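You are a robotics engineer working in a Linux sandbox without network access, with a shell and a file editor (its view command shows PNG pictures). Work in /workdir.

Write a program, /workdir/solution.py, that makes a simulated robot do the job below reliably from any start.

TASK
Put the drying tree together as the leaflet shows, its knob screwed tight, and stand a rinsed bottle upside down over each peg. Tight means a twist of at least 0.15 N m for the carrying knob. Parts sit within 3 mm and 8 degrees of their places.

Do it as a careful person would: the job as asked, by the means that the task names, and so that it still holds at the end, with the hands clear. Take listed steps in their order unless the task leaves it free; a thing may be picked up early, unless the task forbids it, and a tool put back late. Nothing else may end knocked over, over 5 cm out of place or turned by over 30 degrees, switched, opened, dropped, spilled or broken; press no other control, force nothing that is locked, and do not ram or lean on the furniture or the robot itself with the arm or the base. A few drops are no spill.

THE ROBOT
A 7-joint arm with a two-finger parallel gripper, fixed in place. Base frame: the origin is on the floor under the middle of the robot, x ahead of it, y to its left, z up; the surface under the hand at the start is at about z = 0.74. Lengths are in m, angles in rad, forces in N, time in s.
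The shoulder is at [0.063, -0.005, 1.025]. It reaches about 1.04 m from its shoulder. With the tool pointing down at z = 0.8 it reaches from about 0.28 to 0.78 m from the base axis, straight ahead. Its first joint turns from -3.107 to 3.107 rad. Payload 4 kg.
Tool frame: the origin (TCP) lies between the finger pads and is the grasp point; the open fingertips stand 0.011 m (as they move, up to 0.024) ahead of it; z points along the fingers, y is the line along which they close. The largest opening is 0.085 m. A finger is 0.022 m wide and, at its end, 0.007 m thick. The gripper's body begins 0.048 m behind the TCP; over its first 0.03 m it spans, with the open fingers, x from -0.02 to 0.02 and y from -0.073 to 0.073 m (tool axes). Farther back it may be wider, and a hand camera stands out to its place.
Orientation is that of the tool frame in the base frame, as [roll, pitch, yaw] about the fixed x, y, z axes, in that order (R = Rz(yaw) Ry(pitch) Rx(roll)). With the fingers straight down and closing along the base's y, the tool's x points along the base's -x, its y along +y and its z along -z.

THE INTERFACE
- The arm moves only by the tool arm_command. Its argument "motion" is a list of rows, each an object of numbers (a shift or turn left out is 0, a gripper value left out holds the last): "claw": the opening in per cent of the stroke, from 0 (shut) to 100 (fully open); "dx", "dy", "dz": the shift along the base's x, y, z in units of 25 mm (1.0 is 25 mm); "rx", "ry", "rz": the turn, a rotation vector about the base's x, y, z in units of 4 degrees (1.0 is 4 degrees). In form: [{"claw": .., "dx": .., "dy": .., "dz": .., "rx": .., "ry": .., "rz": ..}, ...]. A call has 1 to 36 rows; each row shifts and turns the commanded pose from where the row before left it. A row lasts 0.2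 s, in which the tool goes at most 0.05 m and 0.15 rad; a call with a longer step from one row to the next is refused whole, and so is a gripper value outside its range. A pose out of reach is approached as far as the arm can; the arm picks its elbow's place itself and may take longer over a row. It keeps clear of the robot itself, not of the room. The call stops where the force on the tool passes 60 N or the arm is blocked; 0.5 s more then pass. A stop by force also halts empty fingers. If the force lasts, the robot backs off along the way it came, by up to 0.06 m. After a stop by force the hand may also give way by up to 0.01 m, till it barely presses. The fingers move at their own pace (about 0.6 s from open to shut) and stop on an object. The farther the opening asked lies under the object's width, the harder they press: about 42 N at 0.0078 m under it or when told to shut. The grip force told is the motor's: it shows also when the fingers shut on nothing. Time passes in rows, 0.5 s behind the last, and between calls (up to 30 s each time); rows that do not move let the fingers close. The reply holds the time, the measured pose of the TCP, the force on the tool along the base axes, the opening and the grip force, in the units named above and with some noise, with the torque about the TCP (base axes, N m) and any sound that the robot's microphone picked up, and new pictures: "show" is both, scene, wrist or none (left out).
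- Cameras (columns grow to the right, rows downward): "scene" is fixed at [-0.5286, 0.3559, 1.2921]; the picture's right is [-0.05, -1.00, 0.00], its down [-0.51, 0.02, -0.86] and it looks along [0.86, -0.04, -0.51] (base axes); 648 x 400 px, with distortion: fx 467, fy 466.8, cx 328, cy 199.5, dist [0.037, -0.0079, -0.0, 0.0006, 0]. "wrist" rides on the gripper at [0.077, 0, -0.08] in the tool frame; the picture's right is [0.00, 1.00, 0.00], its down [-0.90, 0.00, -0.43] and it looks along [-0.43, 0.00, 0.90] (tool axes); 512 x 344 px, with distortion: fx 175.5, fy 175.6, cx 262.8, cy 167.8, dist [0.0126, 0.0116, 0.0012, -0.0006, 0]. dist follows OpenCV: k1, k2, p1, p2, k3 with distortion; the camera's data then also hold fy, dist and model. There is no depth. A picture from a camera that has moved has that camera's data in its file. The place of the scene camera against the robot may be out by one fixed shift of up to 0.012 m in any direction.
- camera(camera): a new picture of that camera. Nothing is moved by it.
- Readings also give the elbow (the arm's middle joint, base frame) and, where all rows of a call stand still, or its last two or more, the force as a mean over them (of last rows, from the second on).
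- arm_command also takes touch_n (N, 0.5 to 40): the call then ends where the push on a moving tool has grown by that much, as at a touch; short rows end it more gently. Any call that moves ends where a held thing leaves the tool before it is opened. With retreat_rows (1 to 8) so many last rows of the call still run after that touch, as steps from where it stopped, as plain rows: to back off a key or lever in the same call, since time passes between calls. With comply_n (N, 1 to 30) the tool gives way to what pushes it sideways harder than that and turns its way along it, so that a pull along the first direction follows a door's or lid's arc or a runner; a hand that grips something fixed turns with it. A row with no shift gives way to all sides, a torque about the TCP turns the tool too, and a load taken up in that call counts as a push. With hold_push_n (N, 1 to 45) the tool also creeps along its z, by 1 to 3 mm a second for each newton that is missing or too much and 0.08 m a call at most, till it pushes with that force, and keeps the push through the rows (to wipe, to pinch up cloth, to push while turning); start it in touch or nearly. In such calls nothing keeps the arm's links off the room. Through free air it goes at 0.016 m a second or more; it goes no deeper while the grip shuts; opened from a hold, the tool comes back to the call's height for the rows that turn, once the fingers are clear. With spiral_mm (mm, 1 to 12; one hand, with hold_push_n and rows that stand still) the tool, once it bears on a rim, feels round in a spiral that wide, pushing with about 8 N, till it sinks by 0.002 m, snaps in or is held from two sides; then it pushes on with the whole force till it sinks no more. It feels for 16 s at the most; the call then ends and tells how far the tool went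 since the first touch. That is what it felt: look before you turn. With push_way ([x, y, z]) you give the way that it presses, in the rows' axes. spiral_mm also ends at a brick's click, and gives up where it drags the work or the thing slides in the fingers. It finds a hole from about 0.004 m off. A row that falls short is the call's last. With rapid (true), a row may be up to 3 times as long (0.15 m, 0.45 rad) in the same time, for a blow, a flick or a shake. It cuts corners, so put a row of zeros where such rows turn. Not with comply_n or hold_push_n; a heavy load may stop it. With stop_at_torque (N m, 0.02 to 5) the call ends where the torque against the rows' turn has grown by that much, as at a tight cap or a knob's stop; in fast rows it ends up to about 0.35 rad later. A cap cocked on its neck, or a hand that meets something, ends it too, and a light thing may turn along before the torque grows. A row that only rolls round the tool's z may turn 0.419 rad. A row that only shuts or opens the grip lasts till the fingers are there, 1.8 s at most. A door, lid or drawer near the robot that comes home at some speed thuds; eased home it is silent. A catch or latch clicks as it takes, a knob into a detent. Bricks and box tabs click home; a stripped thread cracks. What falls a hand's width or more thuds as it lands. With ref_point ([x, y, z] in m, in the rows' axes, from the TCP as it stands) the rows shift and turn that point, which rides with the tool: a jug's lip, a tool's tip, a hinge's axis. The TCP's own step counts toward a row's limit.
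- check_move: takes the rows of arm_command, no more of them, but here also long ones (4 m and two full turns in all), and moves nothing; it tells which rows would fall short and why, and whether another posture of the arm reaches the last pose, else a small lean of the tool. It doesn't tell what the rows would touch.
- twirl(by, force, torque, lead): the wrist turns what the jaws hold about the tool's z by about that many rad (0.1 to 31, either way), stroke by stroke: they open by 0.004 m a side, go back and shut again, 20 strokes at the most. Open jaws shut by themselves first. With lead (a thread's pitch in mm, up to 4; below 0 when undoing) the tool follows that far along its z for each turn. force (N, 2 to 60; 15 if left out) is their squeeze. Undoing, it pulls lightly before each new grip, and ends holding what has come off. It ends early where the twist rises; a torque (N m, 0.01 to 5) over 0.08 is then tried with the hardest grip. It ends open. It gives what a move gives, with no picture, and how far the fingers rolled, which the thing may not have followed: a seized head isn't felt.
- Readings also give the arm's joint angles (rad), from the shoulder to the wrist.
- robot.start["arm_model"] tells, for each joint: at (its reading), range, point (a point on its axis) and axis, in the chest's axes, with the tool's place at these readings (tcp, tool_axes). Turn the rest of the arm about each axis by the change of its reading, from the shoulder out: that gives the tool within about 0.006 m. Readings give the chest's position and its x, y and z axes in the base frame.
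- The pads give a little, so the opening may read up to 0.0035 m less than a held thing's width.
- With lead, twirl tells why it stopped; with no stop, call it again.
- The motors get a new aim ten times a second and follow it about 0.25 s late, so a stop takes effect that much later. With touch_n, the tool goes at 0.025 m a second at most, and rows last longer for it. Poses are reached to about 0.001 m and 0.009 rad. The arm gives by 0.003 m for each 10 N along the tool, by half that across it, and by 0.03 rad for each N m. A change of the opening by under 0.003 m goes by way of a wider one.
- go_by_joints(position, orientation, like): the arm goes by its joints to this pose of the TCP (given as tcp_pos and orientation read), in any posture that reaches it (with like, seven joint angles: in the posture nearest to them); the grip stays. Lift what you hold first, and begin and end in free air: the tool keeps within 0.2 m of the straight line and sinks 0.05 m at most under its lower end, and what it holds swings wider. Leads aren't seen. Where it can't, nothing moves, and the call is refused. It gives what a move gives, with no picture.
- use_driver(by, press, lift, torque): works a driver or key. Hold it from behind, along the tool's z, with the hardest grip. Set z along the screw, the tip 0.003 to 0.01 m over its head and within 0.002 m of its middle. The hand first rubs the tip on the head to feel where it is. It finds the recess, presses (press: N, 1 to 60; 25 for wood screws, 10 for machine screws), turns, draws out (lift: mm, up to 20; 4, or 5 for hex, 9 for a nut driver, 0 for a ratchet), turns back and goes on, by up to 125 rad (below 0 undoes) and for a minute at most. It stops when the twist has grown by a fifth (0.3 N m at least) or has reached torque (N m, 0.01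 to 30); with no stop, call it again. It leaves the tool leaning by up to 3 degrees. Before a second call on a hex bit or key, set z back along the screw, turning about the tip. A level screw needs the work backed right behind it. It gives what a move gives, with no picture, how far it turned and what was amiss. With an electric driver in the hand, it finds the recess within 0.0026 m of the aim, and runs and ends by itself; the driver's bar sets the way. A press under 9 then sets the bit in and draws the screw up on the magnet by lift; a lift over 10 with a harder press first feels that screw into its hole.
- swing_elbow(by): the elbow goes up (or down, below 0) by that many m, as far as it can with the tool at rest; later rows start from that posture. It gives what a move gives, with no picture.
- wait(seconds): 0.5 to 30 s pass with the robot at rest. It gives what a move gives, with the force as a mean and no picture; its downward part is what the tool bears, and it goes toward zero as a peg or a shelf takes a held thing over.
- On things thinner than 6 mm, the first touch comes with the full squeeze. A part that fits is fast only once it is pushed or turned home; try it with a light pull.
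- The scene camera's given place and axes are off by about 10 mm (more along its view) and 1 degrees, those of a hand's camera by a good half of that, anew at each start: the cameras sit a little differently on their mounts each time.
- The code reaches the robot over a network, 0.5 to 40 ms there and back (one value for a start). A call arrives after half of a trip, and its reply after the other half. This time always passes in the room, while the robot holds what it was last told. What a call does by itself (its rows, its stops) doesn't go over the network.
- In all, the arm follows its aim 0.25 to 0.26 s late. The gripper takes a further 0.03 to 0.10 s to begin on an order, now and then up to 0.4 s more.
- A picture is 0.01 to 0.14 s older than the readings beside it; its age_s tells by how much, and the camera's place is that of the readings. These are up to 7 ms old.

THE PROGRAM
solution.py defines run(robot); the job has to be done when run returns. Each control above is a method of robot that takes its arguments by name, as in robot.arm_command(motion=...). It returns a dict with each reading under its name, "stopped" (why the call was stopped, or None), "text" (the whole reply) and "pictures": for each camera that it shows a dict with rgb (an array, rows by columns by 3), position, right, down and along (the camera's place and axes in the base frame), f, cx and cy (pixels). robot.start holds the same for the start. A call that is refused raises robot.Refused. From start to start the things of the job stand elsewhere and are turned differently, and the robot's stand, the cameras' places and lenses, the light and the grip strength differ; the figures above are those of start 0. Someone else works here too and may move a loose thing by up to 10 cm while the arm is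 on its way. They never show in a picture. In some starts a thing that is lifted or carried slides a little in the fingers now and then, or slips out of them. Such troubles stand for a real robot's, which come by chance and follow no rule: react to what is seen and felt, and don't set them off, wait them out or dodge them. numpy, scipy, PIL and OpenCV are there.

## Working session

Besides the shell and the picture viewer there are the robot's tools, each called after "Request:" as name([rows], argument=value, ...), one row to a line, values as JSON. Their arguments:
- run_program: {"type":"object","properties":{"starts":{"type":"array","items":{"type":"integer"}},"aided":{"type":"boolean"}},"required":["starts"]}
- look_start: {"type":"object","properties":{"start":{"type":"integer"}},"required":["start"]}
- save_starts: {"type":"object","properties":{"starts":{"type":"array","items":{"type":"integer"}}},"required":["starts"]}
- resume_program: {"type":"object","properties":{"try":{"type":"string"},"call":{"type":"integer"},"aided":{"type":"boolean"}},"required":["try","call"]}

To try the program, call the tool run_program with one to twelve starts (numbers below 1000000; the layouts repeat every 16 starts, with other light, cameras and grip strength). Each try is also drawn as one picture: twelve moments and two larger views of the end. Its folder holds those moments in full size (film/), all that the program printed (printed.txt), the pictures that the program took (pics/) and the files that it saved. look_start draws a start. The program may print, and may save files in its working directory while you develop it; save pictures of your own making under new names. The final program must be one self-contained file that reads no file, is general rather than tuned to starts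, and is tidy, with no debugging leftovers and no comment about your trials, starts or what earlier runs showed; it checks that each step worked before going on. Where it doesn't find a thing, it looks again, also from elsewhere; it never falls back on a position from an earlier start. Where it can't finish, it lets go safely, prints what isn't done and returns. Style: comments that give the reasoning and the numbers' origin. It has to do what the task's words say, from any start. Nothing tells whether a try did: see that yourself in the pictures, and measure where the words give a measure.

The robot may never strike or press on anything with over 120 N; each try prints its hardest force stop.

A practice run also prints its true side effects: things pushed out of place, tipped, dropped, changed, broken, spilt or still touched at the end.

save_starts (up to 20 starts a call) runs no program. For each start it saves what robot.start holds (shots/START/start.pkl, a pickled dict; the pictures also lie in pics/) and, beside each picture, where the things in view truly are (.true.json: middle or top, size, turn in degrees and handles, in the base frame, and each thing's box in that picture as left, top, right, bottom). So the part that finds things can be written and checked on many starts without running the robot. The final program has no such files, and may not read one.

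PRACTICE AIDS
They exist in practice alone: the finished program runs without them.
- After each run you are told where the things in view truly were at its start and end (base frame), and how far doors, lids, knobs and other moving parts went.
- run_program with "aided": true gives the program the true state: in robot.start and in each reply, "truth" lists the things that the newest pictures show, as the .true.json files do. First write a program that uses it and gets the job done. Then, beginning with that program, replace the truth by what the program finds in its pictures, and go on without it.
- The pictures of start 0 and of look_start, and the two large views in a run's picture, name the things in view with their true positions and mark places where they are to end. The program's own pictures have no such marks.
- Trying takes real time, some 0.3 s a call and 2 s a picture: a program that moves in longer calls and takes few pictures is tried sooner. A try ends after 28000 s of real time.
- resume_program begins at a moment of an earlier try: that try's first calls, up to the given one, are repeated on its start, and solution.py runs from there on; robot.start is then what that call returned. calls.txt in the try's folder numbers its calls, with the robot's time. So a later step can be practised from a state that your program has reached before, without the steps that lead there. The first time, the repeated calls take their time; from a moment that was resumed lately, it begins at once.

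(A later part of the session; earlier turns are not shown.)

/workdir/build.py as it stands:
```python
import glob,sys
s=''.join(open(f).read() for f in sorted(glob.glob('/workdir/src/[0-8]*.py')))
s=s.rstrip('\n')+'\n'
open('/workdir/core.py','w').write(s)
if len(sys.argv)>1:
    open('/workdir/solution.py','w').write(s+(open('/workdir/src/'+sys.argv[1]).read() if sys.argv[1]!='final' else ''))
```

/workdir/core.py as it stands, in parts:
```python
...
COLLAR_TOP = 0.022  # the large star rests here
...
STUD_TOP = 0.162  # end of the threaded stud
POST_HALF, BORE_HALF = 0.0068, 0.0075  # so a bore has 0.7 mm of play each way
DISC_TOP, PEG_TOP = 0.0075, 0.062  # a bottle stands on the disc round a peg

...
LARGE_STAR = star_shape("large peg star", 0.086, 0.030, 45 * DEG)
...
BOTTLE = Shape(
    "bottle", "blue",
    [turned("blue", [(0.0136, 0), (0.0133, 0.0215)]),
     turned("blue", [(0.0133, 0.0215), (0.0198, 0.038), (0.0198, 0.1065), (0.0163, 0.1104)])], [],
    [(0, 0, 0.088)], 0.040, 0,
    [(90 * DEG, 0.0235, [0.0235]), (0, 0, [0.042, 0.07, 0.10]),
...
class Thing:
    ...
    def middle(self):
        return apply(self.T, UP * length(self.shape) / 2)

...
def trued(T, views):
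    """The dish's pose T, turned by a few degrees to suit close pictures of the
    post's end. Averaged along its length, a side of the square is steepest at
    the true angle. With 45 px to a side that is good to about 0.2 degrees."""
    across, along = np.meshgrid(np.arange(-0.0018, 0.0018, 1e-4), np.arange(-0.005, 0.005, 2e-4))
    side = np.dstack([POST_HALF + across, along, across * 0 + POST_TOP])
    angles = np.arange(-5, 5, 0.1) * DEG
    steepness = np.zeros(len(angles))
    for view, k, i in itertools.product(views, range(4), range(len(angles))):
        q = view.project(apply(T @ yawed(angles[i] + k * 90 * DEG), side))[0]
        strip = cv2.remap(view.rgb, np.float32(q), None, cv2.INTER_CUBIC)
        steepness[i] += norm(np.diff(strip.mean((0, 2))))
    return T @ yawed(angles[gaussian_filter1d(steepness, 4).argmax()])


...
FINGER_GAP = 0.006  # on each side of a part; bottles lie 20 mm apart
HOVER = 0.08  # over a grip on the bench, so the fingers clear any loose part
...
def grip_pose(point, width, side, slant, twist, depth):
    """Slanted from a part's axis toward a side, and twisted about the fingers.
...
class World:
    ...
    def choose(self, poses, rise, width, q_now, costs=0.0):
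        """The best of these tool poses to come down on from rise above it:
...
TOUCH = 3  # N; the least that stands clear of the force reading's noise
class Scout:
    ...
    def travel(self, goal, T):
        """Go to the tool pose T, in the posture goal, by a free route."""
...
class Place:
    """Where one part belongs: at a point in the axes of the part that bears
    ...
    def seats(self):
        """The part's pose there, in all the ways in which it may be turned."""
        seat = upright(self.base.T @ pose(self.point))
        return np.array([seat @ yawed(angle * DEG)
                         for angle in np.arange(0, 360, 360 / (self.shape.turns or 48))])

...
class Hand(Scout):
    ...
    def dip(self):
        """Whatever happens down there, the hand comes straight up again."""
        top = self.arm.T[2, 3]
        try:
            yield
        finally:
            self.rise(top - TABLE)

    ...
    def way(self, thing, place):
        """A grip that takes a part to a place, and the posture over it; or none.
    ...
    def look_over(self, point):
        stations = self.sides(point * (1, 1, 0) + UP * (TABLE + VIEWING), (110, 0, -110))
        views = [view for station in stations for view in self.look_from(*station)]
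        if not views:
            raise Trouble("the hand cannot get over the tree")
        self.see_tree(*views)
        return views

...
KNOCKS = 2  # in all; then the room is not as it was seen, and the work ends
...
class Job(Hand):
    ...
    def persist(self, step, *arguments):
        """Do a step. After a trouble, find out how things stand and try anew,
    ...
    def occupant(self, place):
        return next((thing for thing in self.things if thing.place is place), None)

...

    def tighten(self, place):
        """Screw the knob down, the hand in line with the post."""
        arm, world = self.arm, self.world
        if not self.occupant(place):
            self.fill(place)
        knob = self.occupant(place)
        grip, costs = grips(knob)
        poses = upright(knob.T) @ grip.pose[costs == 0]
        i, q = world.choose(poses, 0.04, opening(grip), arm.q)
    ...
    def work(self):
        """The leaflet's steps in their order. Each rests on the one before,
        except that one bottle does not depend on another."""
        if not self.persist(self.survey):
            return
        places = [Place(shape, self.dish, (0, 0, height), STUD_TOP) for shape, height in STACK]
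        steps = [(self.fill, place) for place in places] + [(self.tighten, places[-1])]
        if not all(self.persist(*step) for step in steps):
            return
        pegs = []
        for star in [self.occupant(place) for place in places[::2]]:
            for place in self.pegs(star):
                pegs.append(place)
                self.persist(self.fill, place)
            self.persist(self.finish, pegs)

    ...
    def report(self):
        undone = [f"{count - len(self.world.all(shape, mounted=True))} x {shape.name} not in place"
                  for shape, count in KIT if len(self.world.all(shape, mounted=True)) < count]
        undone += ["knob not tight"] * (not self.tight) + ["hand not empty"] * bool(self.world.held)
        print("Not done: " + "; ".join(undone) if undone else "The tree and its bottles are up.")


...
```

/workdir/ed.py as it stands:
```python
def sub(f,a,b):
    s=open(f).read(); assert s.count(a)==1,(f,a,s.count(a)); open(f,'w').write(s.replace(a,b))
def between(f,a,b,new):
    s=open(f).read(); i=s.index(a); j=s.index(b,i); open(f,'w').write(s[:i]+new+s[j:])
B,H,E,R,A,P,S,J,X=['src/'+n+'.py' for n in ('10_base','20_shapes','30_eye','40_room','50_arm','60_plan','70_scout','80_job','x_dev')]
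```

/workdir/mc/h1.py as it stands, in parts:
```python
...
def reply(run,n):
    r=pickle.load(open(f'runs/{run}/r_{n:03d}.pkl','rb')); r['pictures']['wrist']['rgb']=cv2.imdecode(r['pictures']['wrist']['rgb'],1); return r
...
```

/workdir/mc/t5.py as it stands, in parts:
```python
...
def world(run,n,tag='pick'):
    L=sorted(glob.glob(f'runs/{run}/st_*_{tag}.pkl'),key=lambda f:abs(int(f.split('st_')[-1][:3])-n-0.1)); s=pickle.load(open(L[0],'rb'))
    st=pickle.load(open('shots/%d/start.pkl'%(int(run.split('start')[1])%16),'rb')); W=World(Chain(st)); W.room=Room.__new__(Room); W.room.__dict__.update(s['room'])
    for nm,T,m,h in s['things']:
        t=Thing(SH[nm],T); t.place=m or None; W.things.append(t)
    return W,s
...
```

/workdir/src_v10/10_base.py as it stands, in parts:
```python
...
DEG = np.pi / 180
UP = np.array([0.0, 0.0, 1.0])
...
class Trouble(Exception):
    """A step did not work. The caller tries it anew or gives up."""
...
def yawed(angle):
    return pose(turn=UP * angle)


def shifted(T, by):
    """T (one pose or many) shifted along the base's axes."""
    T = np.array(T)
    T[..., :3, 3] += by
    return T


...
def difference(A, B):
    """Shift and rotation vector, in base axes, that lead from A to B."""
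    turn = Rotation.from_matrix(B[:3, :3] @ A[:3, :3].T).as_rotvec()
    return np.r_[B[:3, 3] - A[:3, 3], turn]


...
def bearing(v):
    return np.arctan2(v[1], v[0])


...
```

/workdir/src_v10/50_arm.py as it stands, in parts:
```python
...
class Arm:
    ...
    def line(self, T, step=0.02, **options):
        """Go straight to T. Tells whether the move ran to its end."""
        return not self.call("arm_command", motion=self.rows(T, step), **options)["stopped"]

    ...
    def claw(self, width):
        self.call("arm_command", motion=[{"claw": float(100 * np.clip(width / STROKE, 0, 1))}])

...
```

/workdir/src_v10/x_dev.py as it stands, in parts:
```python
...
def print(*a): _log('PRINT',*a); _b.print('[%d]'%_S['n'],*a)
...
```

```bash
cd /workdir; cat > p3.py <<'E'
from ed import *
sub(J,'''    def tighten(self, place):''','''    def square_up(self, place):
        """The large star's bore lets its pegs swing by 9 mm either way. Where
        they are over 0.6 mm out of line with the post, pinch one where it
        ought to be: the closing fingers push it there."""
        arm, star = self.arm, self.occupant(place)
        for _ in range(2):
            self.look_over(star.middle())
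            turn = min((difference(star.T, seat)[5] for seat in place.seats()), key=abs)
            if abs(turn) < 0.4 * DEG:
                return
            # The fingers close across the arm, with the camera away from the post.
            poses = np.array([star.T @ yawed(turn) @ grip_pose(
                peg, star.shape.width, bearing(peg), 0, 0, 0) for peg in star.shape.grips])
            width = star.shape.width + 2 * FINGER_GAP
            i, q = self.world.choose(poses, HOVER, width, arm.q)
            arm.claw(width)
            self.travel(q, shifted(poses[i], UP * HOVER))
            with self.dip():
                if not (arm.line(shifted(poses[i], UP * 0.003), touch_n=TOUCH) and
                        arm.line(poses[i], touch_n=TOUCH)):
                    raise Trouble("the hand touched something on its way to the peg")
                arm.claw(0)
                arm.claw(width)
        self.look_over(star.middle())

    def tighten(self, place):''')
sub(J,'''        steps = [(self.fill, place) for place in places] + [(self.tighten, places[-1])]
''','''        steps = [(self.fill, place) for place in places] + [(self.tighten, places[-1])]
        steps.insert(1, (self.square_up, places[0]))
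''')
E
python3 p3.py; cat > src/x_exp2.py <<'E'

def run(robot):
    job=Job(robot); log=[]; f=lambda T:round((bearing(T[:3,0])/DEG+67.5)%90-67.5,2)
    mp=job.measure_post
    def _mp():
        a=f(job.dish.T); t=job.arm.reply['clock']; mp(); log.append(('post',a,f(job.dish.T),round(job.arm.reply['clock']-t)))
    job.measure_post=_mp
    lo=job.look_over
    def _lo(p):
        a=f(job.occupant(place).T); v=lo(p); tr=[t['yaw'] for t in job.arm.reply.get('truth',[]) if t['name']=='large peg star']
        log.append(('star',a,f(job.occupant(place).T),[(t+67.5)%90-67.5 for t in tr],round(job.arm.reply['clock']))); return v
    job.look_over=_lo
    job.persist(job.survey)
    place=Place(LARGE_STAR,job.dish,(0,0,COLLAR_TOP),STUD_TOP)
    job.persist(job.fill,place); job.persist(job.square_up,place)
    print(str(log).replace('np.float64',''))
E
grep -n "^def bearing" -A3 src/10_base.py; grep -n "^def difference" -A5 src/10_base.py;  grep -n "^FINGER_GAP\|^HOVER" src/*.py; sed -n '/    def claw/,/    def picture/p' src/50_arm.py; python3 build.py x_exp2.py
```

```text
97:def bearing(v):
98-    return np.arctan2(v[1], v[0])
99-
100-
76:def difference(A, B):
77-    """Shift and rotation vector, in base axes, that lead from A to B."""
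78-    turn = Rotation.from_matrix(B[:3, :3] @ A[:3, :3].T).as_rotvec()
79-    return np.r_[B[:3, 3] - A[:3, 3], turn]
80-
81-
src/60_plan.py:6:FINGER_GAP = 0.006  # on each side of a part; bottles lie 20 mm apart
src/60_plan.py:7:HOVER = 0.08  # over a grip on the bench, so the fingers clear any loose part
    def claw(self, width):
        self.call("arm_command", motion=[{"claw": float(100 * np.clip(width / STROKE, 0, 1))}])

    def picture(self):
```

Request:
run_program(starts=[662345,600013,673456,651234,600014,600003,600015,600005], aided=true)

```text
start 662345: the program ran to its end; ended at 242 s after 90 calls; force stops 0; side effects: none; picture: runs/039_start662345/film.png
truly, at the start (base frame, m): drip dish middle [0.372, 0.28, 0.821], turned -44.0 degrees; large peg star middle [0.274, 0.641, 0.771], turned -147.0 degrees; spacer sleeve middle [0.53, 0.438, 0.775], turned -129.0 degrees; small peg star middle [0.447, 0.516, 0.771], turned -122.0 degrees; rinsed bottle middle [0.074, 0.543, 0.764], turned -44.0 degrees; rinsed bottle middle [0.117, 0.501, 0.764], turned -44.0 degrees; rinsed bottle middle [0.16, 0.46, 0.764], turned -44.0 degrees; rinsed bottle middle [0.203, 0.418, 0.764], turned -44.0 degrees; rinsed bottle middle [0.486, 0.092, 0.764], turned -38.0 degrees; rinsed bottle middle [0.533, 0.054, 0.764], turned -38.0 degrees; rinsed bottle middle [0.58, 0.017, 0.764], turned -38.0 degrees; rinsed bottle middle [0.627, -0.02, 0.764], turned -38.0 degrees; carrying knob middle [0.541, 0.217, 0.774], turned -52.0 degrees; bottle tray middle [0.139, 0.481, 0.747], turned -44.0 degrees
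truly, at the end (base frame, m): drip dish middle [0.372, 0.28, 0.821], turned -44.0 degrees; large peg star middle [0.372, 0.28, 0.793], turned 136.0 degrees; spacer sleeve middle [0.53, 0.438, 0.775], turned -129.0 degrees; small peg star middle [0.447, 0.516, 0.771], turned -122.0 degrees; rinsed bottle middle [0.074, 0.543, 0.764], turned -44.0 degrees; rinsed bottle middle [0.117, 0.501, 0.764], turned -44.0 degrees; rinsed bottle middle [0.16, 0.46, 0.764], turned -44.0 degrees; rinsed bottle middle [0.203, 0.418, 0.764], turned -44.0 degrees; rinsed bottle middle [0.486, 0.092, 0.764], turned -38.0 degrees; rinsed bottle middle [0.533, 0.054, 0.764], turned -38.0 degrees; rinsed bottle middle [0.58, 0.017, 0.764], turned -38.0 degrees; rinsed bottle middle [0.627, -0.02, 0.764], turned -38.0 degrees; carrying knob middle [0.541, 0.217, 0.774], turned -52.0 degrees; bottle tray middle [0.557, 0.036, 0.747], turned -38.0 degrees; drying tree leaflet middle [0.739, 0.237, 0.873], turned -45.0 degrees; bottle tray middle [0.139, 0.481, 0.747], turned -44.0 degrees
[('post', (-42.51), (-44.11), 25), ('star', (-44.65), (-44.7), [-45.0], 209), ('star', (-44.7), (-44.09), [-44.0], 242)]

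start 600013: the program ran to its end; ended at 240 s after 89 calls; force stops 0; side effects: none; picture: runs/039_start600013/film.png
truly, at the start (base frame, m): drip dish middle [0.398, -0.034, 0.821], turned -90.0 degrees; large peg star middle [0.584, 0.294, 0.771], turned -46.0 degrees; spacer sleeve middle [0.503, -0.185, 0.775], turned -172.0 degrees; small peg star middle [0.611, 0.038, 0.771], turned 13.0 degrees; rinsed bottle middle [0.348, 0.383, 0.764], turned -90.0 degrees; rinsed bottle middle [0.348, 0.323, 0.764], turned -90.0 degrees; rinsed bottle middle [0.348, 0.263, 0.764], turned -90.0 degrees; rinsed bottle middle [0.349, 0.203, 0.764], turned -90.0 degrees; rinsed bottle middle [0.368, -0.21, 0.764], turned -90.0 degrees; rinsed bottle middle [0.368, -0.27, 0.764], turned -90.0 degrees; rinsed bottle middle [0.368, -0.33, 0.764], turned -90.0 degrees; rinsed bottle middle [0.368, -0.39, 0.764], turned -90.0 degrees; carrying knob middle [0.488, -0.36, 0.774], turned 62.0 degrees; bottle tray middle [0.368, -0.3, 0.747], turned -90.0 degrees; drying tree leaflet middle [0.632, -0.282, 0.873], turned -90.0 degrees
truly, at the end (base frame, m): drip dish middle [0.398, -0.034, 0.821], turned -90.0 degrees; large peg star middle [0.398, -0.034, 0.793], turned -90.0 degrees; spacer sleeve middle [0.503, -0.185, 0.775], turned -172.0 degrees; small peg star middle [0.611, 0.038, 0.771], turned 13.0 degrees; rinsed bottle middle [0.348, 0.383, 0.764], turned -90.0 degrees; rinsed bottle middle [0.348, 0.323, 0.764], turned -90.0 degrees; rinsed bottle middle [0.348, 0.263, 0.764], turned -90.0 degrees; rinsed bottle middle [0.349, 0.203, 0.764], turned -90.0 degrees; rinsed bottle middle [0.368, -0.21, 0.764], turned -90.0 degrees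; rinsed bottle middle [0.368, -0.27, 0.764], turned -90.0 degrees; rinsed bottle middle [0.368, -0.33, 0.764], turned -90.0 degrees; rinsed bottle middle [0.368, -0.39, 0.764], turned -90.0 degrees; carrying knob middle [0.488, -0.36, 0.774], turned 62.0 degrees; bottle tray middle [0.368, -0.3, 0.747], turned -90.0 degrees; drying tree leaflet middle [0.632, -0.282, 0.873], turned -90.0 degrees; bottle tray middle [0.348, 0.293, 0.747], turned -90.0 degrees
[('post', (-0.01), (-0.01), 26), ('star', (-0.67), (-0.67), [-1.0], 207), ('star', (-0.67), (0.13), [0.0], 240)]

start 673456: the program ran to its end; ended at 193 s after 73 calls; force stops 0; side effects: none; picture: runs/039_start673456/film.png
truly, at the start (base frame, m): drip dish middle [0.311, 0.361, 0.821], turned -45.0 degrees; large peg star middle [0.203, 0.646, 0.771], turned -65.0 degrees; spacer sleeve middle [0.593, 0.169, 0.775], turned 123.0 degrees; small peg star middle [0.437, 0.526, 0.771], turned -61.0 degrees; rinsed bottle middle [-0.031, 0.601, 0.764], turned -46.0 degrees; rinsed bottle middle [0.011, 0.558, 0.764], turned -46.0 degrees; rinsed bottle middle [0.052, 0.515, 0.764], turned -46.0 degrees; rinsed bottle middle [0.094, 0.472, 0.764], turned -46.0 degrees; rinsed bottle middle [0.408, 0.157, 0.764], turned -36.0 degrees; rinsed bottle middle [0.457, 0.122, 0.764], turned -36.0 degrees; rinsed bottle middle [0.505, 0.086, 0.764], turned -36.0 degrees; rinsed bottle middle [0.553, 0.05, 0.764], turned -36.0 degrees; carrying knob middle [0.527, 0.267, 0.774], turned -148.0 degrees; drying tree leaflet middle [0.669, 0.308, 0.873], turned -45.0 degrees; bottle tray middle [0.481, 0.104, 0.747], turned -36.0 degrees
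truly, at the end (base frame, m): drip dish middle [0.311, 0.361, 0.821], turned -45.0 degrees; large peg star middle [0.311, 0.361, 0.793], turned -45.0 degrees; spacer sleeve middle [0.593, 0.169, 0.775], turned 123.0 degrees; small peg star middle [0.437, 0.526, 0.771], turned -61.0 degrees; rinsed bottle middle [-0.031, 0.601, 0.764], turned -46.0 degrees; rinsed bottle middle [0.011, 0.558, 0.764], turned -46.0 degrees; rinsed bottle middle [0.052, 0.515, 0.764], turned -46.0 degrees; rinsed bottle middle [0.094, 0.472, 0.764], turned -46.0 degrees; rinsed bottle middle [0.408, 0.157, 0.764], turned -36.0 degrees; rinsed bottle middle [0.457, 0.122, 0.764], turned -36.0 degrees; rinsed bottle middle [0.505, 0.086, 0.764], turned -36.0 degrees; rinsed bottle middle [0.553, 0.05, 0.764], turned -36.0 degrees; carrying knob middle [0.527, 0.267, 0.774], turned -148.0 degrees; drying tree leaflet middle [0.669, 0.308, 0.873], turned -45.0 degrees; bottle tray middle [0.481, 0.104, 0.747], turned -36.0 degrees; bottle tray middle [0.031, 0.537, 0.747], turned -46.0 degrees
[('post', (-43.4), (-44.7), 25), ('star', (-44.93), (-44.83), [-45.0], 193)]

start 651234: the program ran to its end; ended at 204 s after 76 calls; force stops 0; side effects: none; picture: runs/039_start651234/film.png
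truly, at the start (base frame, m): drip dish middle [0.402, 0.081, 0.821], turned 174.0 degrees; large peg star middle [0.577, 0.461, 0.771], turned 156.0 degrees; spacer sleeve middle [0.581, 0.059, 0.775], turned -7.0 degrees; small peg star middle [0.619, 0.241, 0.771], turned 162.0 degrees; rinsed bottle middle [0.371, 0.469, 0.764], turned -87.0 degrees; rinsed bottle middle [0.375, 0.409, 0.764], turned -87.0 degrees; rinsed bottle middle [0.377, 0.349, 0.764], turned -87.0 degrees; rinsed bottle middle [0.38, 0.289, 0.764], turned -87.0 degrees; rinsed bottle middle [0.376, -0.157, 0.764], turned -72.0 degrees; rinsed bottle middle [0.394, -0.214, 0.764], turned -72.0 degrees; rinsed bottle middle [0.413, -0.271, 0.764], turned -72.0 degrees; rinsed bottle middle [0.431, -0.328, 0.764], turned -72.0 degrees; carrying knob middle [0.678, 0.12, 0.774], turned 165.0 degrees; bottle tray middle [0.376, 0.379, 0.747], turned -87.0 degrees
truly, at the end (base frame, m): drip dish middle [0.402, 0.081, 0.821], turned 174.0 degrees; large peg star middle [0.401, 0.081, 0.793], turned 175.0 degrees; spacer sleeve middle [0.581, 0.059, 0.775], turned -7.0 degrees; small peg star middle [0.619, 0.241, 0.771], turned 162.0 degrees; rinsed bottle middle [0.371, 0.469, 0.764], turned -87.0 degrees; rinsed bottle middle [0.375, 0.409, 0.764], turned -87.0 degrees; rinsed bottle middle [0.377, 0.349, 0.764], turned -87.0 degrees; rinsed bottle middle [0.38, 0.289, 0.764], turned -87.0 degrees; rinsed bottle middle [0.376, -0.157, 0.764], turned -72.0 degrees; rinsed bottle middle [0.394, -0.214, 0.764], turned -72.0 degrees; rinsed bottle middle [0.413, -0.271, 0.764], turned -72.0 degrees; rinsed bottle middle [0.431, -0.328, 0.764], turned -72.0 degrees; carrying knob middle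 [0.678, 0.12, 0.774], turned 165.0 degrees; bottle tray middle [0.376, 0.379, 0.747], turned -87.0 degrees; drying tree leaflet middle [0.641, -0.205, 0.873], turned -90.0 degrees; bottle tray middle [0.404, -0.243, 0.747], turned -72.0 degrees
[('post', (-4.31), (-5.21), 26), ('star', (-4.96), (-4.98), [-5.0], 204)]

start 600014: the program ran to its end; ended at 230 s after 83 calls; force stops 0; side effects: none; picture: runs/039_start600014/film.png
truly, at the start (base frame, m): drip dish middle [0.344, 0.436, 0.821], turned -42.0 degrees; large peg star middle [0.213, 0.833, 0.771], turned 85.0 degrees; spacer sleeve middle [0.642, 0.255, 0.775], turned 78.0 degrees; small peg star middle [0.457, 0.69, 0.771], turned 176.0 degrees; rinsed bottle middle [0.018, 0.72, 0.764], turned -52.0 degrees; rinsed bottle middle [0.055, 0.673, 0.764], turned -52.0 degrees; rinsed bottle middle [0.092, 0.626, 0.764], turned -52.0 degrees; rinsed bottle middle [0.129, 0.579, 0.764], turned -52.0 degrees; rinsed bottle middle [0.473, 0.267, 0.764], turned -50.0 degrees; rinsed bottle middle [0.511, 0.221, 0.764], turned -50.0 degrees; rinsed bottle middle [0.55, 0.175, 0.764], turned -50.0 degrees; rinsed bottle middle [0.588, 0.13, 0.764], turned -50.0 degrees; carrying knob middle [0.579, 0.335, 0.774], turned 26.0 degrees; bottle tray middle [0.531, 0.198, 0.747], turned -50.0 degrees; drying tree leaflet middle [0.704, 0.414, 0.873], turned -45.0 degrees
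truly, at the end (base frame, m): drip dish middle [0.344, 0.436, 0.821], turned -42.0 degrees; large peg star middle [0.344, 0.436, 0.793], turned 138.0 degrees; spacer sleeve middle [0.642, 0.255, 0.775], turned 78.0 degrees; small peg star middle [0.457, 0.69, 0.771], turned 176.0 degrees; rinsed bottle middle [0.018, 0.72, 0.764], turned -52.0 degrees; rinsed bottle middle [0.055, 0.673, 0.764], turned -52.0 degrees; rinsed bottle middle [0.092, 0.626, 0.764], turned -52.0 degrees; rinsed bottle middle [0.129, 0.579, 0.764], turned -52.0 degrees; rinsed bottle middle [0.473, 0.267, 0.764], turned -50.0 degrees; rinsed bottle middle [0.511, 0.221, 0.764], turned -50.0 degrees; rinsed bottle middle [0.55, 0.175, 0.764], turned -50.0 degrees; rinsed bottle middle [0.588, 0.13, 0.764], turned -50.0 degrees; carrying knob middle [0.579, 0.335, 0.774], turned 26.0 degrees; drying tree leaflet middle [0.704, 0.414, 0.873], turned -45.0 degrees; bottle tray middle [0.531, 0.198, 0.747], turned -50.0 degrees; bottle tray middle [0.073, 0.65, 0.747], turned -52.0 degrees
Trouble: the large peg star is no longer where it was
[('post', (-41.58), (-41.68), 25), ('star', (-42.0), (-41.89), [-42.0], 230)]

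start 600003: the program ran to its end; ended at 201 s after 75 calls; force stops 0; side effects: none; picture: runs/039_start600003/film.png
truly, at the start (base frame, m): drip dish middle [0.302, 0.338, 0.821], turned -44.0 degrees; large peg star middle [0.225, 0.753, 0.771], turned 129.0 degrees; spacer sleeve middle [0.475, 0.295, 0.775], turned -66.0 degrees; small peg star middle [0.377, 0.608, 0.771], turned -82.0 degrees; rinsed bottle middle [0.042, 0.59, 0.764], turned -46.0 degrees; rinsed bottle middle [0.084, 0.547, 0.764], turned -46.0 degrees; rinsed bottle middle [0.125, 0.503, 0.764], turned -46.0 degrees; rinsed bottle middle [0.167, 0.46, 0.764], turned -46.0 degrees; rinsed bottle middle [0.434, 0.193, 0.764], turned -47.0 degrees; rinsed bottle middle [0.474, 0.149, 0.764], turned -47.0 degrees; rinsed bottle middle [0.515, 0.105, 0.764], turned -47.0 degrees; rinsed bottle middle [0.556, 0.061, 0.764], turned -47.0 degrees; carrying knob middle [0.425, 0.48, 0.774], turned -155.0 degrees; bottle tray middle [0.495, 0.127, 0.747], turned -47.0 degrees; drying tree leaflet middle [0.659, 0.308, 0.873], turned -45.0 degrees
truly, at the end (base frame, m): drip dish middle [0.302, 0.338, 0.821], turned -44.0 degrees; large peg star middle [0.302, 0.338, 0.793], turned 46.0 degrees; spacer sleeve middle [0.475, 0.295, 0.775], turned -66.0 degrees; small peg star middle [0.377, 0.608, 0.771], turned -82.0 degrees; rinsed bottle middle [0.042, 0.59, 0.764], turned -46.0 degrees; rinsed bottle middle [0.084, 0.547, 0.764], turned -46.0 degrees; rinsed bottle middle [0.125, 0.503, 0.764], turned -46.0 degrees; rinsed bottle middle [0.167, 0.46, 0.764], turned -46.0 degrees; rinsed bottle middle [0.434, 0.193, 0.764], turned -47.0 degrees; rinsed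 bottle middle [0.474, 0.149, 0.764], turned -47.0 degrees; rinsed bottle middle [0.515, 0.105, 0.764], turned -47.0 degrees; rinsed bottle middle [0.556, 0.061, 0.764], turned -47.0 degrees; carrying knob middle [0.425, 0.48, 0.774], turned -155.0 degrees; bottle tray middle [0.104, 0.525, 0.747], turned -46.0 degrees; bottle tray middle [0.495, 0.127, 0.747], turned -47.0 degrees; drying tree leaflet middle [0.659, 0.308, 0.873], turned -45.0 degrees
[('post', (-42.62), (-43.72), 25), ('star', (-43.77), (-43.77), [-44.0], 201)]

start 600015: the program ran to its end; ended at 201 s after 75 calls; force stops 0; side effects: none; picture: runs/039_start600015/film.png
truly, at the start (base frame, m): drip dish middle [0.403, -0.131, 0.821], turned -86.0 degrees; large peg star middle [0.624, 0.261, 0.771], turned -76.0 degrees; spacer sleeve middle [0.488, -0.352, 0.775], turned 72.0 degrees; small peg star middle [0.625, 0.065, 0.771], turned -180.0 degrees; rinsed bottle middle [0.422, 0.249, 0.764], turned -88.0 degrees; rinsed bottle middle [0.424, 0.189, 0.764], turned -88.0 degrees; rinsed bottle middle [0.426, 0.129, 0.764], turned -88.0 degrees; rinsed bottle middle [0.428, 0.069, 0.764], turned -88.0 degrees; rinsed bottle middle [0.368, -0.31, 0.764], turned -90.0 degrees; rinsed bottle middle [0.368, -0.37, 0.764], turned -90.0 degrees; rinsed bottle middle [0.368, -0.43, 0.764], turned -90.0 degrees; rinsed bottle middle [0.368, -0.49, 0.764], turned -90.0 degrees; bottle tray middle [0.425, 0.159, 0.747], turned -88.0 degrees
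truly, at the end (base frame, m): drip dish middle [0.403, -0.131, 0.821], turned -86.0 degrees; large peg star middle [0.402, -0.131, 0.793], turned -85.0 degrees; spacer sleeve middle [0.488, -0.352, 0.775], turned 72.0 degrees; small peg star middle [0.625, 0.065, 0.771], turned -180.0 degrees; rinsed bottle middle [0.422, 0.249, 0.764], turned -88.0 degrees; rinsed bottle middle [0.424, 0.189, 0.764], turned -88.0 degrees; rinsed bottle middle [0.426, 0.129, 0.764], turned -88.0 degrees; rinsed bottle middle [0.428, 0.069, 0.764], turned -88.0 degrees; rinsed bottle middle [0.368, -0.31, 0.764], turned -90.0 degrees; rinsed bottle middle [0.368, -0.37, 0.764], turned -90.0 degrees; rinsed bottle middle [0.368, -0.43, 0.764], turned -90.0 degrees; rinsed bottle middle [0.368, -0.49, 0.764], turned -90.0 degrees; bottle tray middle [0.368, -0.4, 0.747], turned -90.0 degrees; bottle tray middle [0.425, 0.159, 0.747], turned -88.0 degrees; drying tree leaflet middle [0.641, -0.405, 0.873], turned -90.0 degrees
[('post', (3.88), (4.98), 25), ('star', (4.54), (4.67), [5.0], 200)]

start 600005: the program ran to its end; ended at 206 s after 76 calls; force stops 0; side effects: none; picture: runs/039_start600005/film.png
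truly, at the start (base frame, m): drip dish middle [0.416, -0.015, 0.821], turned -92.0 degrees; large peg star middle [0.586, 0.367, 0.771], turned -93.0 degrees; spacer sleeve middle [0.605, -0.012, 0.775], turned -25.0 degrees; small peg star middle [0.652, 0.191, 0.771], turned 86.0 degrees; rinsed bottle middle [0.385, 0.401, 0.764], turned -100.0 degrees; rinsed bottle middle [0.375, 0.342, 0.764], turned -100.0 degrees; rinsed bottle middle [0.365, 0.282, 0.764], turned -100.0 degrees; rinsed bottle middle [0.355, 0.223, 0.764], turned -100.0 degrees; rinsed bottle middle [0.387, -0.19, 0.764], turned -88.0 degrees; rinsed bottle middle [0.389, -0.25, 0.764], turned -88.0 degrees; rinsed bottle middle [0.391, -0.31, 0.764], turned -88.0 degrees; rinsed bottle middle [0.393, -0.37, 0.764], turned -88.0 degrees; carrying knob middle [0.505, -0.25, 0.774], turned -80.0 degrees; bottle tray middle [0.37, 0.312, 0.747], turned -100.0 degrees
truly, at the end (base frame, m): drip dish middle [0.416, -0.015, 0.821], turned -92.0 degrees; large peg star middle [0.416, -0.015, 0.793], turned -91.0 degrees; spacer sleeve middle [0.605, -0.012, 0.775], turned -25.0 degrees; small peg star middle [0.652, 0.191, 0.771], turned 86.0 degrees; rinsed bottle middle [0.385, 0.401, 0.764], turned -100.0 degrees; rinsed bottle middle [0.375, 0.342, 0.764], turned -100.0 degrees; rinsed bottle middle [0.365, 0.282, 0.764], turned -100.0 degrees; rinsed bottle middle [0.355, 0.223, 0.764], turned -100.0 degrees; rinsed bottle middle [0.387, -0.19, 0.764], turned -88.0 degrees; rinsed bottle middle [0.389, -0.25, 0.764], turned -88.0 degrees; rinsed bottle middle [0.391, -0.31, 0.764], turned -88.0 degrees; rinsed bottle middle [0.393, -0.37, 0.764], turned -88.0 degrees; carrying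 knob middle [0.505, -0.25, 0.774], turned -80.0 degrees; bottle tray middle [0.39, -0.28, 0.747], turned -88.0 degrees; drying tree leaflet middle [0.646, -0.304, 0.873], turned -90.0 degrees; bottle tray middle [0.37, 0.312, 0.747], turned -100.0 degrees
[('post', (-0.73), (-1.53), 25), ('star', (-1.38), (-1.31), [-1.0], 206)]
```

```bash
cd /workdir; cat > p4.py <<'E'
from ed import *
sub(E,"    return T @ yawed(angles[gaussian_filter1d(steepness, 4).argmax()])","    return T @ yawed(angles[gaussian_filter1d(steepness, 4).argmax()] - POST_TURN)")
sub(H,"DISC_TOP, PEG_TOP =","POST_TURN = 0.45 * DEG  # of the edges of its end, against the dish's own axes\nDISC_TOP, PEG_TOP =")
E
python3 p4.py; cat > src/x_exp3.py <<'E'

import pickle as _pk
def run(robot):
    job=Job(robot); log=[]; arm=job.arm; cur=[None]; trail=[]
    put,rel,line,fin=job.put,job.release,arm.line,job.finish
    def _put(place): cur[0]=place; trail.clear(); put(place)
    def _line(T,**k):
        r=line(T,**k); trail.append((T,arm.T,k)); return r
    def _rel():
        p=cur[0]
        if p and job.world.held.shape is BOTTLE: log.append(dict(kind='rel',id=id(p),tool=arm.T,hold=job.world.hold,seat=p.seats()[0],star=p.base.T,dish=job.dish.T,trail=list(trail)))
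        rel()
    def _fin(pegs):
        fin(pegs)
        log.append(dict(kind='fin',got={id(p):(job.occupant(p).T,p.seats()[0]) for p in pegs},dish=job.dish.T,truth=arm.reply.get('truth')))
    job.put,job.release,arm.line,job.finish=_put,_rel,_line,_fin
    job.work()
    job.tree_moved, job.knocks = False, min(job.knocks, KNOCKS - 1)
    job.persist(job.withdraw)
    job.report()
    _pk.dump(log,open('exp.pkl','wb'))
E
python3 build.py x_exp3.py
```

```text
(no output)
```

Request:
run_program(starts=[662345,600007,600015,600006,717890,610008], aided=true)

```text
start 662345: the program ran to its end; ended at 1211 s after 493 calls; force stops 0; side effects: none; picture: runs/040_start662345/film.png
truly, at the start (base frame, m): drip dish middle [0.372, 0.28, 0.821], turned -44.0 degrees; large peg star middle [0.274, 0.641, 0.771], turned -147.0 degrees; spacer sleeve middle [0.53, 0.438, 0.775], turned -129.0 degrees; small peg star middle [0.447, 0.516, 0.771], turned -122.0 degrees; rinsed bottle middle [0.074, 0.543, 0.764], turned -44.0 degrees; rinsed bottle middle [0.117, 0.501, 0.764], turned -44.0 degrees; rinsed bottle middle [0.16, 0.46, 0.764], turned -44.0 degrees; rinsed bottle middle [0.203, 0.418, 0.764], turned -44.0 degrees; rinsed bottle middle [0.486, 0.092, 0.764], turned -38.0 degrees; rinsed bottle middle [0.533, 0.054, 0.764], turned -38.0 degrees; rinsed bottle middle [0.58, 0.017, 0.764], turned -38.0 degrees; rinsed bottle middle [0.627, -0.02, 0.764], turned -38.0 degrees; carrying knob middle [0.541, 0.217, 0.774], turned -52.0 degrees; bottle tray middle [0.139, 0.481, 0.747], turned -44.0 degrees
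truly, at the end (base frame, m): drip dish middle [0.373, 0.279, 0.821], turned -44.0 degrees; large peg star middle [0.373, 0.279, 0.793], turned 135.0 degrees; spacer sleeve middle [0.373, 0.279, 0.827], turned -135.0 degrees; small peg star middle [0.373, 0.279, 0.893], turned -135.0 degrees; rinsed bottle middle [0.374, 0.365, 0.825], turned -135.0 degrees; rinsed bottle middle [0.372, 0.194, 0.825], turned 11.0 degrees; rinsed bottle middle [0.403, 0.309, 0.925], turned -22.0 degrees; rinsed bottle middle [0.404, 0.249, 0.925], turned 31.0 degrees; rinsed bottle middle [0.341, 0.31, 0.925], turned -134.0 degrees; rinsed bottle middle [0.341, 0.248, 0.925], turned 30.0 degrees; rinsed bottle middle [0.286, 0.28, 0.825], turned -127.0 degrees; rinsed bottle middle [0.46, 0.28, 0.825], turned 29.0 degrees; carrying knob middle [0.373, 0.279, 0.921], turned -46.0 degrees; bottle tray middle [0.139, 0.48, 0.747], turned -44.0 degrees
Trouble: the small peg star slipped out of the fingers
The tree and its bottles are up.

start 600007: the program ran to its end; ended at 1061 s after 406 calls; force stops 0; side effects: none; picture: runs/040_start600007/film.png
truly, at the start (base frame, m): drip dish middle [0.453, 0.361, 0.821], turned -45.0 degrees; large peg star middle [0.283, 0.715, 0.771], turned -144.0 degrees; spacer sleeve middle [0.726, -0.032, 0.775], turned -101.0 degrees; small peg star middle [0.477, 0.59, 0.771], turned 22.0 degrees; rinsed bottle middle [0.109, 0.611, 0.764], turned -46.0 degrees; rinsed bottle middle [0.151, 0.568, 0.764], turned -46.0 degrees; rinsed bottle middle [0.192, 0.524, 0.764], turned -46.0 degrees; rinsed bottle middle [0.234, 0.481, 0.764], turned -46.0 degrees; rinsed bottle middle [0.522, 0.187, 0.764], turned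 -47.0 degrees; rinsed bottle middle [0.563, 0.143, 0.764], turned -47.0 degrees; rinsed bottle middle [0.603, 0.099, 0.764], turned -47.0 degrees; rinsed bottle middle [0.644, 0.055, 0.764], turned -47.0 degrees; carrying knob middle [0.7, 0.189, 0.774], turned -1.0 degrees; bottle tray middle [0.583, 0.121, 0.747], turned -47.0 degrees
truly, at the end (base frame, m): drip dish middle [0.453, 0.361, 0.821], turned -45.0 degrees; large peg star middle [0.453, 0.361, 0.793], turned -135.0 degrees; spacer sleeve middle [0.452, 0.361, 0.827], turned -46.0 degrees; small peg star middle [0.453, 0.361, 0.893], turned 45.0 degrees; rinsed bottle middle [0.537, 0.363, 0.825], turned 29.0 degrees; rinsed bottle middle [0.367, 0.362, 0.825], turned -111.0 degrees; rinsed bottle middle [0.486, 0.392, 0.925], turned -77.0 degrees; rinsed bottle middle [0.483, 0.331, 0.925], turned 10.0 degrees; rinsed bottle middle [0.422, 0.393, 0.925], turned -98.0 degrees; rinsed bottle middle [0.42, 0.332, 0.925], turned -5.0 degrees; rinsed bottle middle [0.452, 0.276, 0.825], turned 5.0 degrees; rinsed bottle middle [0.453, 0.447, 0.825], turned -118.0 degrees; carrying knob middle [0.453, 0.361, 0.921], turned -26.0 degrees; bottle tray middle [0.581, 0.122, 0.747], turned -47.0 degrees
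The tree and its bottles are up.

start 600015: the program ran to its end; ended at 1074 s after 443 calls; force stops 0; side effects: none; picture: runs/040_start600015/film.png
truly, at the start (base frame, m): drip dish middle [0.403, -0.131, 0.821], turned -86.0 degrees; large peg star middle [0.624, 0.261, 0.771], turned -76.0 degrees; spacer sleeve middle [0.488, -0.352, 0.775], turned 72.0 degrees; small peg star middle [0.625, 0.065, 0.771], turned -180.0 degrees; rinsed bottle middle [0.422, 0.249, 0.764], turned -88.0 degrees; rinsed bottle middle [0.424, 0.189, 0.764], turned -88.0 degrees; rinsed bottle middle [0.426, 0.129, 0.764], turned -88.0 degrees; rinsed bottle middle [0.428, 0.069, 0.764], turned -88.0 degrees; rinsed bottle middle [0.368, -0.31, 0.764], turned -90.0 degrees; rinsed bottle middle [0.368, -0.37, 0.764], turned -90.0 degrees; rinsed bottle middle [0.368, -0.43, 0.764], turned -90.0 degrees; rinsed bottle middle [0.368, -0.49, 0.764], turned -90.0 degrees; bottle tray middle [0.425, 0.159, 0.747], turned -88.0 degrees
truly, at the end (base frame, m): drip dish middle [0.403, -0.131, 0.821], turned -86.0 degrees; large peg star middle [0.403, -0.131, 0.793], turned -85.0 degrees; spacer sleeve middle [0.403, -0.131, 0.827], turned 95.0 degrees; small peg star middle [0.403, -0.131, 0.893], turned -175.0 degrees; rinsed bottle middle [0.347, -0.198, 0.825], turned -30.0 degrees; rinsed bottle middle [0.359, -0.134, 0.925], turned -24.0 degrees; rinsed bottle middle [0.407, -0.175, 0.925], turned -17.0 degrees; rinsed bottle middle [0.397, -0.087, 0.925], turned -158.0 degrees; rinsed bottle middle [0.447, -0.128, 0.925], turned -58.0 degrees; rinsed bottle middle [0.459, -0.066, 0.825], turned 162.0 degrees; rinsed bottle middle [0.336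, -0.077, 0.825], turned 167.0 degrees; rinsed bottle middle [0.47, -0.186, 0.825], turned -22.0 degrees; carrying knob middle [0.403, -0.131, 0.921], turned 135.0 degrees; bottle tray middle [0.424, 0.16, 0.747], turned -88.0 degrees
Trouble: the small peg star is no longer where it was
The tree and its bottles are up.

start 600006: the program ran to its end; ended at 938 s after 394 calls; force stops 0; side effects: none; picture: runs/040_start600006/film.png
truly, at the start (base frame, m): drip dish middle [0.346, 0.467, 0.821], turned -45.0 degrees; large peg star middle [0.294, 0.777, 0.771], turned -96.0 degrees; spacer sleeve middle [0.504, 0.39, 0.775], turned 72.0 degrees; small peg star middle [0.468, 0.651, 0.771], turned -64.0 degrees; rinsed bottle middle [0.064, 0.708, 0.764], turned -58.0 degrees; rinsed bottle middle [0.095, 0.657, 0.764], turned -58.0 degrees; rinsed bottle middle [0.127, 0.606, 0.764], turned -58.0 degrees; rinsed bottle middle [0.158, 0.555, 0.764], turned -58.0 degrees; rinsed bottle middle [0.431, 0.29, 0.764], turned -44.0 degrees; rinsed bottle middle [0.474, 0.248, 0.764], turned -44.0 degrees; rinsed bottle middle [0.517, 0.207, 0.764], turned -44.0 degrees; rinsed bottle middle [0.56, 0.165, 0.764], turned -44.0 degrees; carrying knob middle [0.656, 0.088, 0.774], turned -161.0 degrees; bottle tray middle [0.495, 0.228, 0.747], turned -44.0 degrees; drying tree leaflet middle [0.704, 0.414, 0.873], turned -45.0 degrees
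truly, at the end (base frame, m): drip dish middle [0.346, 0.466, 0.821], turned -45.0 degrees; large peg star middle [0.347, 0.467, 0.793], turned -45.0 degrees; spacer sleeve middle [0.346, 0.467, 0.827], turned 44.0 degrees; small peg star middle [0.346, 0.467, 0.893], turned -45.0 degrees; rinsed bottle middle [0.347, 0.381, 0.825], turned -18.0 degrees; rinsed bottle middle [0.347, 0.552, 0.825], turned -114.0 degrees; rinsed bottle middle [0.432, 0.469, 0.825], turned 37.0 degrees; rinsed bottle middle [0.262, 0.467, 0.825], turned -115.0 degrees; rinsed bottle middle [0.377, 0.437, 0.925], turned 19.0 degrees; rinsed bottle middle [0.317, 0.497, 0.925], turned -116.0 degrees; rinsed bottle middle [0.314, 0.436, 0.925], turned -1.0 degrees; rinsed bottle middle [0.377, 0.498, 0.925], turned -51.0 degrees; carrying knob middle [0.347, 0.466, 0.921], turned -104.0 degrees; bottle tray middle [0.497, 0.226, 0.747], turned -45.0 degrees
The tree and its bottles are up.

start 717890: the program ran to its end; ended at 1200 s after 512 calls; force stops 0; side effects: none; picture: runs/040_start717890/film.png
truly, at the start (base frame, m): drip dish middle [0.402, 0.081, 0.821], turned 174.0 degrees; large peg star middle [0.577, 0.461, 0.771], turned 156.0 degrees; spacer sleeve middle [0.581, 0.059, 0.775], turned -7.0 degrees; small peg star middle [0.619, 0.241, 0.771], turned 162.0 degrees; rinsed bottle middle [0.371, 0.469, 0.764], turned -87.0 degrees; rinsed bottle middle [0.375, 0.409, 0.764], turned -87.0 degrees; rinsed bottle middle [0.377, 0.349, 0.764], turned -87.0 degrees; rinsed bottle middle [0.38, 0.289, 0.764], turned -87.0 degrees; rinsed bottle middle [0.376, -0.157, 0.764], turned -72.0 degrees; rinsed bottle middle [0.394, -0.214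, 0.764], turned -72.0 degrees; rinsed bottle middle [0.413, -0.271, 0.764], turned -72.0 degrees; rinsed bottle middle [0.431, -0.328, 0.764], turned -72.0 degrees; carrying knob middle [0.678, 0.12, 0.774], turned 165.0 degrees; drying tree leaflet middle [0.641, -0.205, 0.873], turned -90.0 degrees; bottle tray middle [0.404, -0.243, 0.747], turned -72.0 degrees
truly, at the end (base frame, m): drip dish middle [0.402, 0.081, 0.821], turned 174.0 degrees; large peg star middle [0.402, 0.081, 0.793], turned 175.0 degrees; spacer sleeve middle [0.402, 0.081, 0.827], turned -6.0 degrees; small peg star middle [0.402, 0.081, 0.893], turned 175.0 degrees; rinsed bottle middle [0.469, 0.135, 0.825], turned -172.0 degrees; rinsed bottle middle [0.336, 0.026, 0.825], turned 10.0 degrees; rinsed bottle middle [0.347, 0.145, 0.825], turned -123.0 degrees; rinsed bottle middle [0.359, 0.084, 0.925], turned -154.0 degrees; rinsed bottle middle [0.398, 0.037, 0.925], turned -14.0 degrees; rinsed bottle middle [0.407, 0.124, 0.925], turned -165.0 degrees; rinsed bottle middle [0.446, 0.077, 0.925], turned 26.0 degrees; rinsed bottle middle [0.456, 0.015, 0.825], turned -3.0 degrees; carrying knob middle [0.402, 0.081, 0.921], turned 108.0 degrees; drying tree leaflet middle [0.641, -0.205, 0.873], turned -90.0 degrees; bottle tray middle [0.403, -0.243, 0.747], turned -72.0 degrees
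The tree and its bottles are up.

start 610008: the program ran to its end; ended at 953 s after 397 calls; force stops 0; side effects: none; picture: runs/040_start610008/film.png
truly, at the start (base frame, m): drip dish middle [0.317, 0.395, 0.821], turned -44.0 degrees; large peg star middle [0.189, 0.76, 0.771], turned -44.0 degrees; spacer sleeve middle [0.489, 0.332, 0.775], turned 81.0 degrees; small peg star middle [0.335, 0.661, 0.771], turned -19.0 degrees; rinsed bottle middle [0.041, 0.633, 0.764], turned -49.0 degrees; rinsed bottle middle [0.08, 0.587, 0.764], turned -49.0 degrees; rinsed bottle middle [0.119, 0.542, 0.764], turned -49.0 degrees; rinsed bottle middle [0.158, 0.496, 0.764], turned -49.0 degrees; rinsed bottle middle [0.408, 0.235, 0.764], turned -45.0 degrees; rinsed bottle middle [0.451, 0.192, 0.764], turned -45.0 degrees; rinsed bottle middle [0.493, 0.15, 0.764], turned -45.0 degrees; rinsed bottle middle [0.536, 0.108, 0.764], turned -45.0 degrees; carrying knob middle [0.4, 0.526, 0.774], turned 133.0 degrees; bottle tray middle [0.472, 0.171, 0.747], turned -45.0 degrees; drying tree leaflet middle [0.703, 0.342, 0.873], turned -44.0 degrees
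truly, at the end (base frame, m): drip dish middle [0.317, 0.395, 0.821], turned -44.0 degrees; large peg star middle [0.316, 0.395, 0.793], turned -44.0 degrees; spacer sleeve middle [0.317, 0.395, 0.827], turned 135.0 degrees; small peg star middle [0.317, 0.395, 0.893], turned -44.0 degrees; rinsed bottle middle [0.316, 0.479, 0.825], turned -126.0 degrees; rinsed bottle middle [0.318, 0.309, 0.825], turned 19.0 degrees; rinsed bottle middle [0.403, 0.396, 0.825], turned 37.0 degrees; rinsed bottle middle [0.233, 0.392, 0.825], turned -132.0 degrees; rinsed bottle middle [0.349, 0.366, 0.925], turned 21.0 degrees; rinsed bottle middle [0.286, 0.425, 0.925], turned -129.0 degrees; rinsed bottle middle [0.288, 0.365, 0.925], turned 1.0 degrees; rinsed bottle middle [0.347, 0.427, 0.925], turned -5.0 degrees; carrying knob middle [0.317, 0.395, 0.921], turned 105.0 degrees; drying tree leaflet middle [0.703, 0.342, 0.873], turned -44.0 degrees; bottle tray middle [0.472, 0.17, 0.747], turned -45.0 degrees
The tree and its bottles are up.
```

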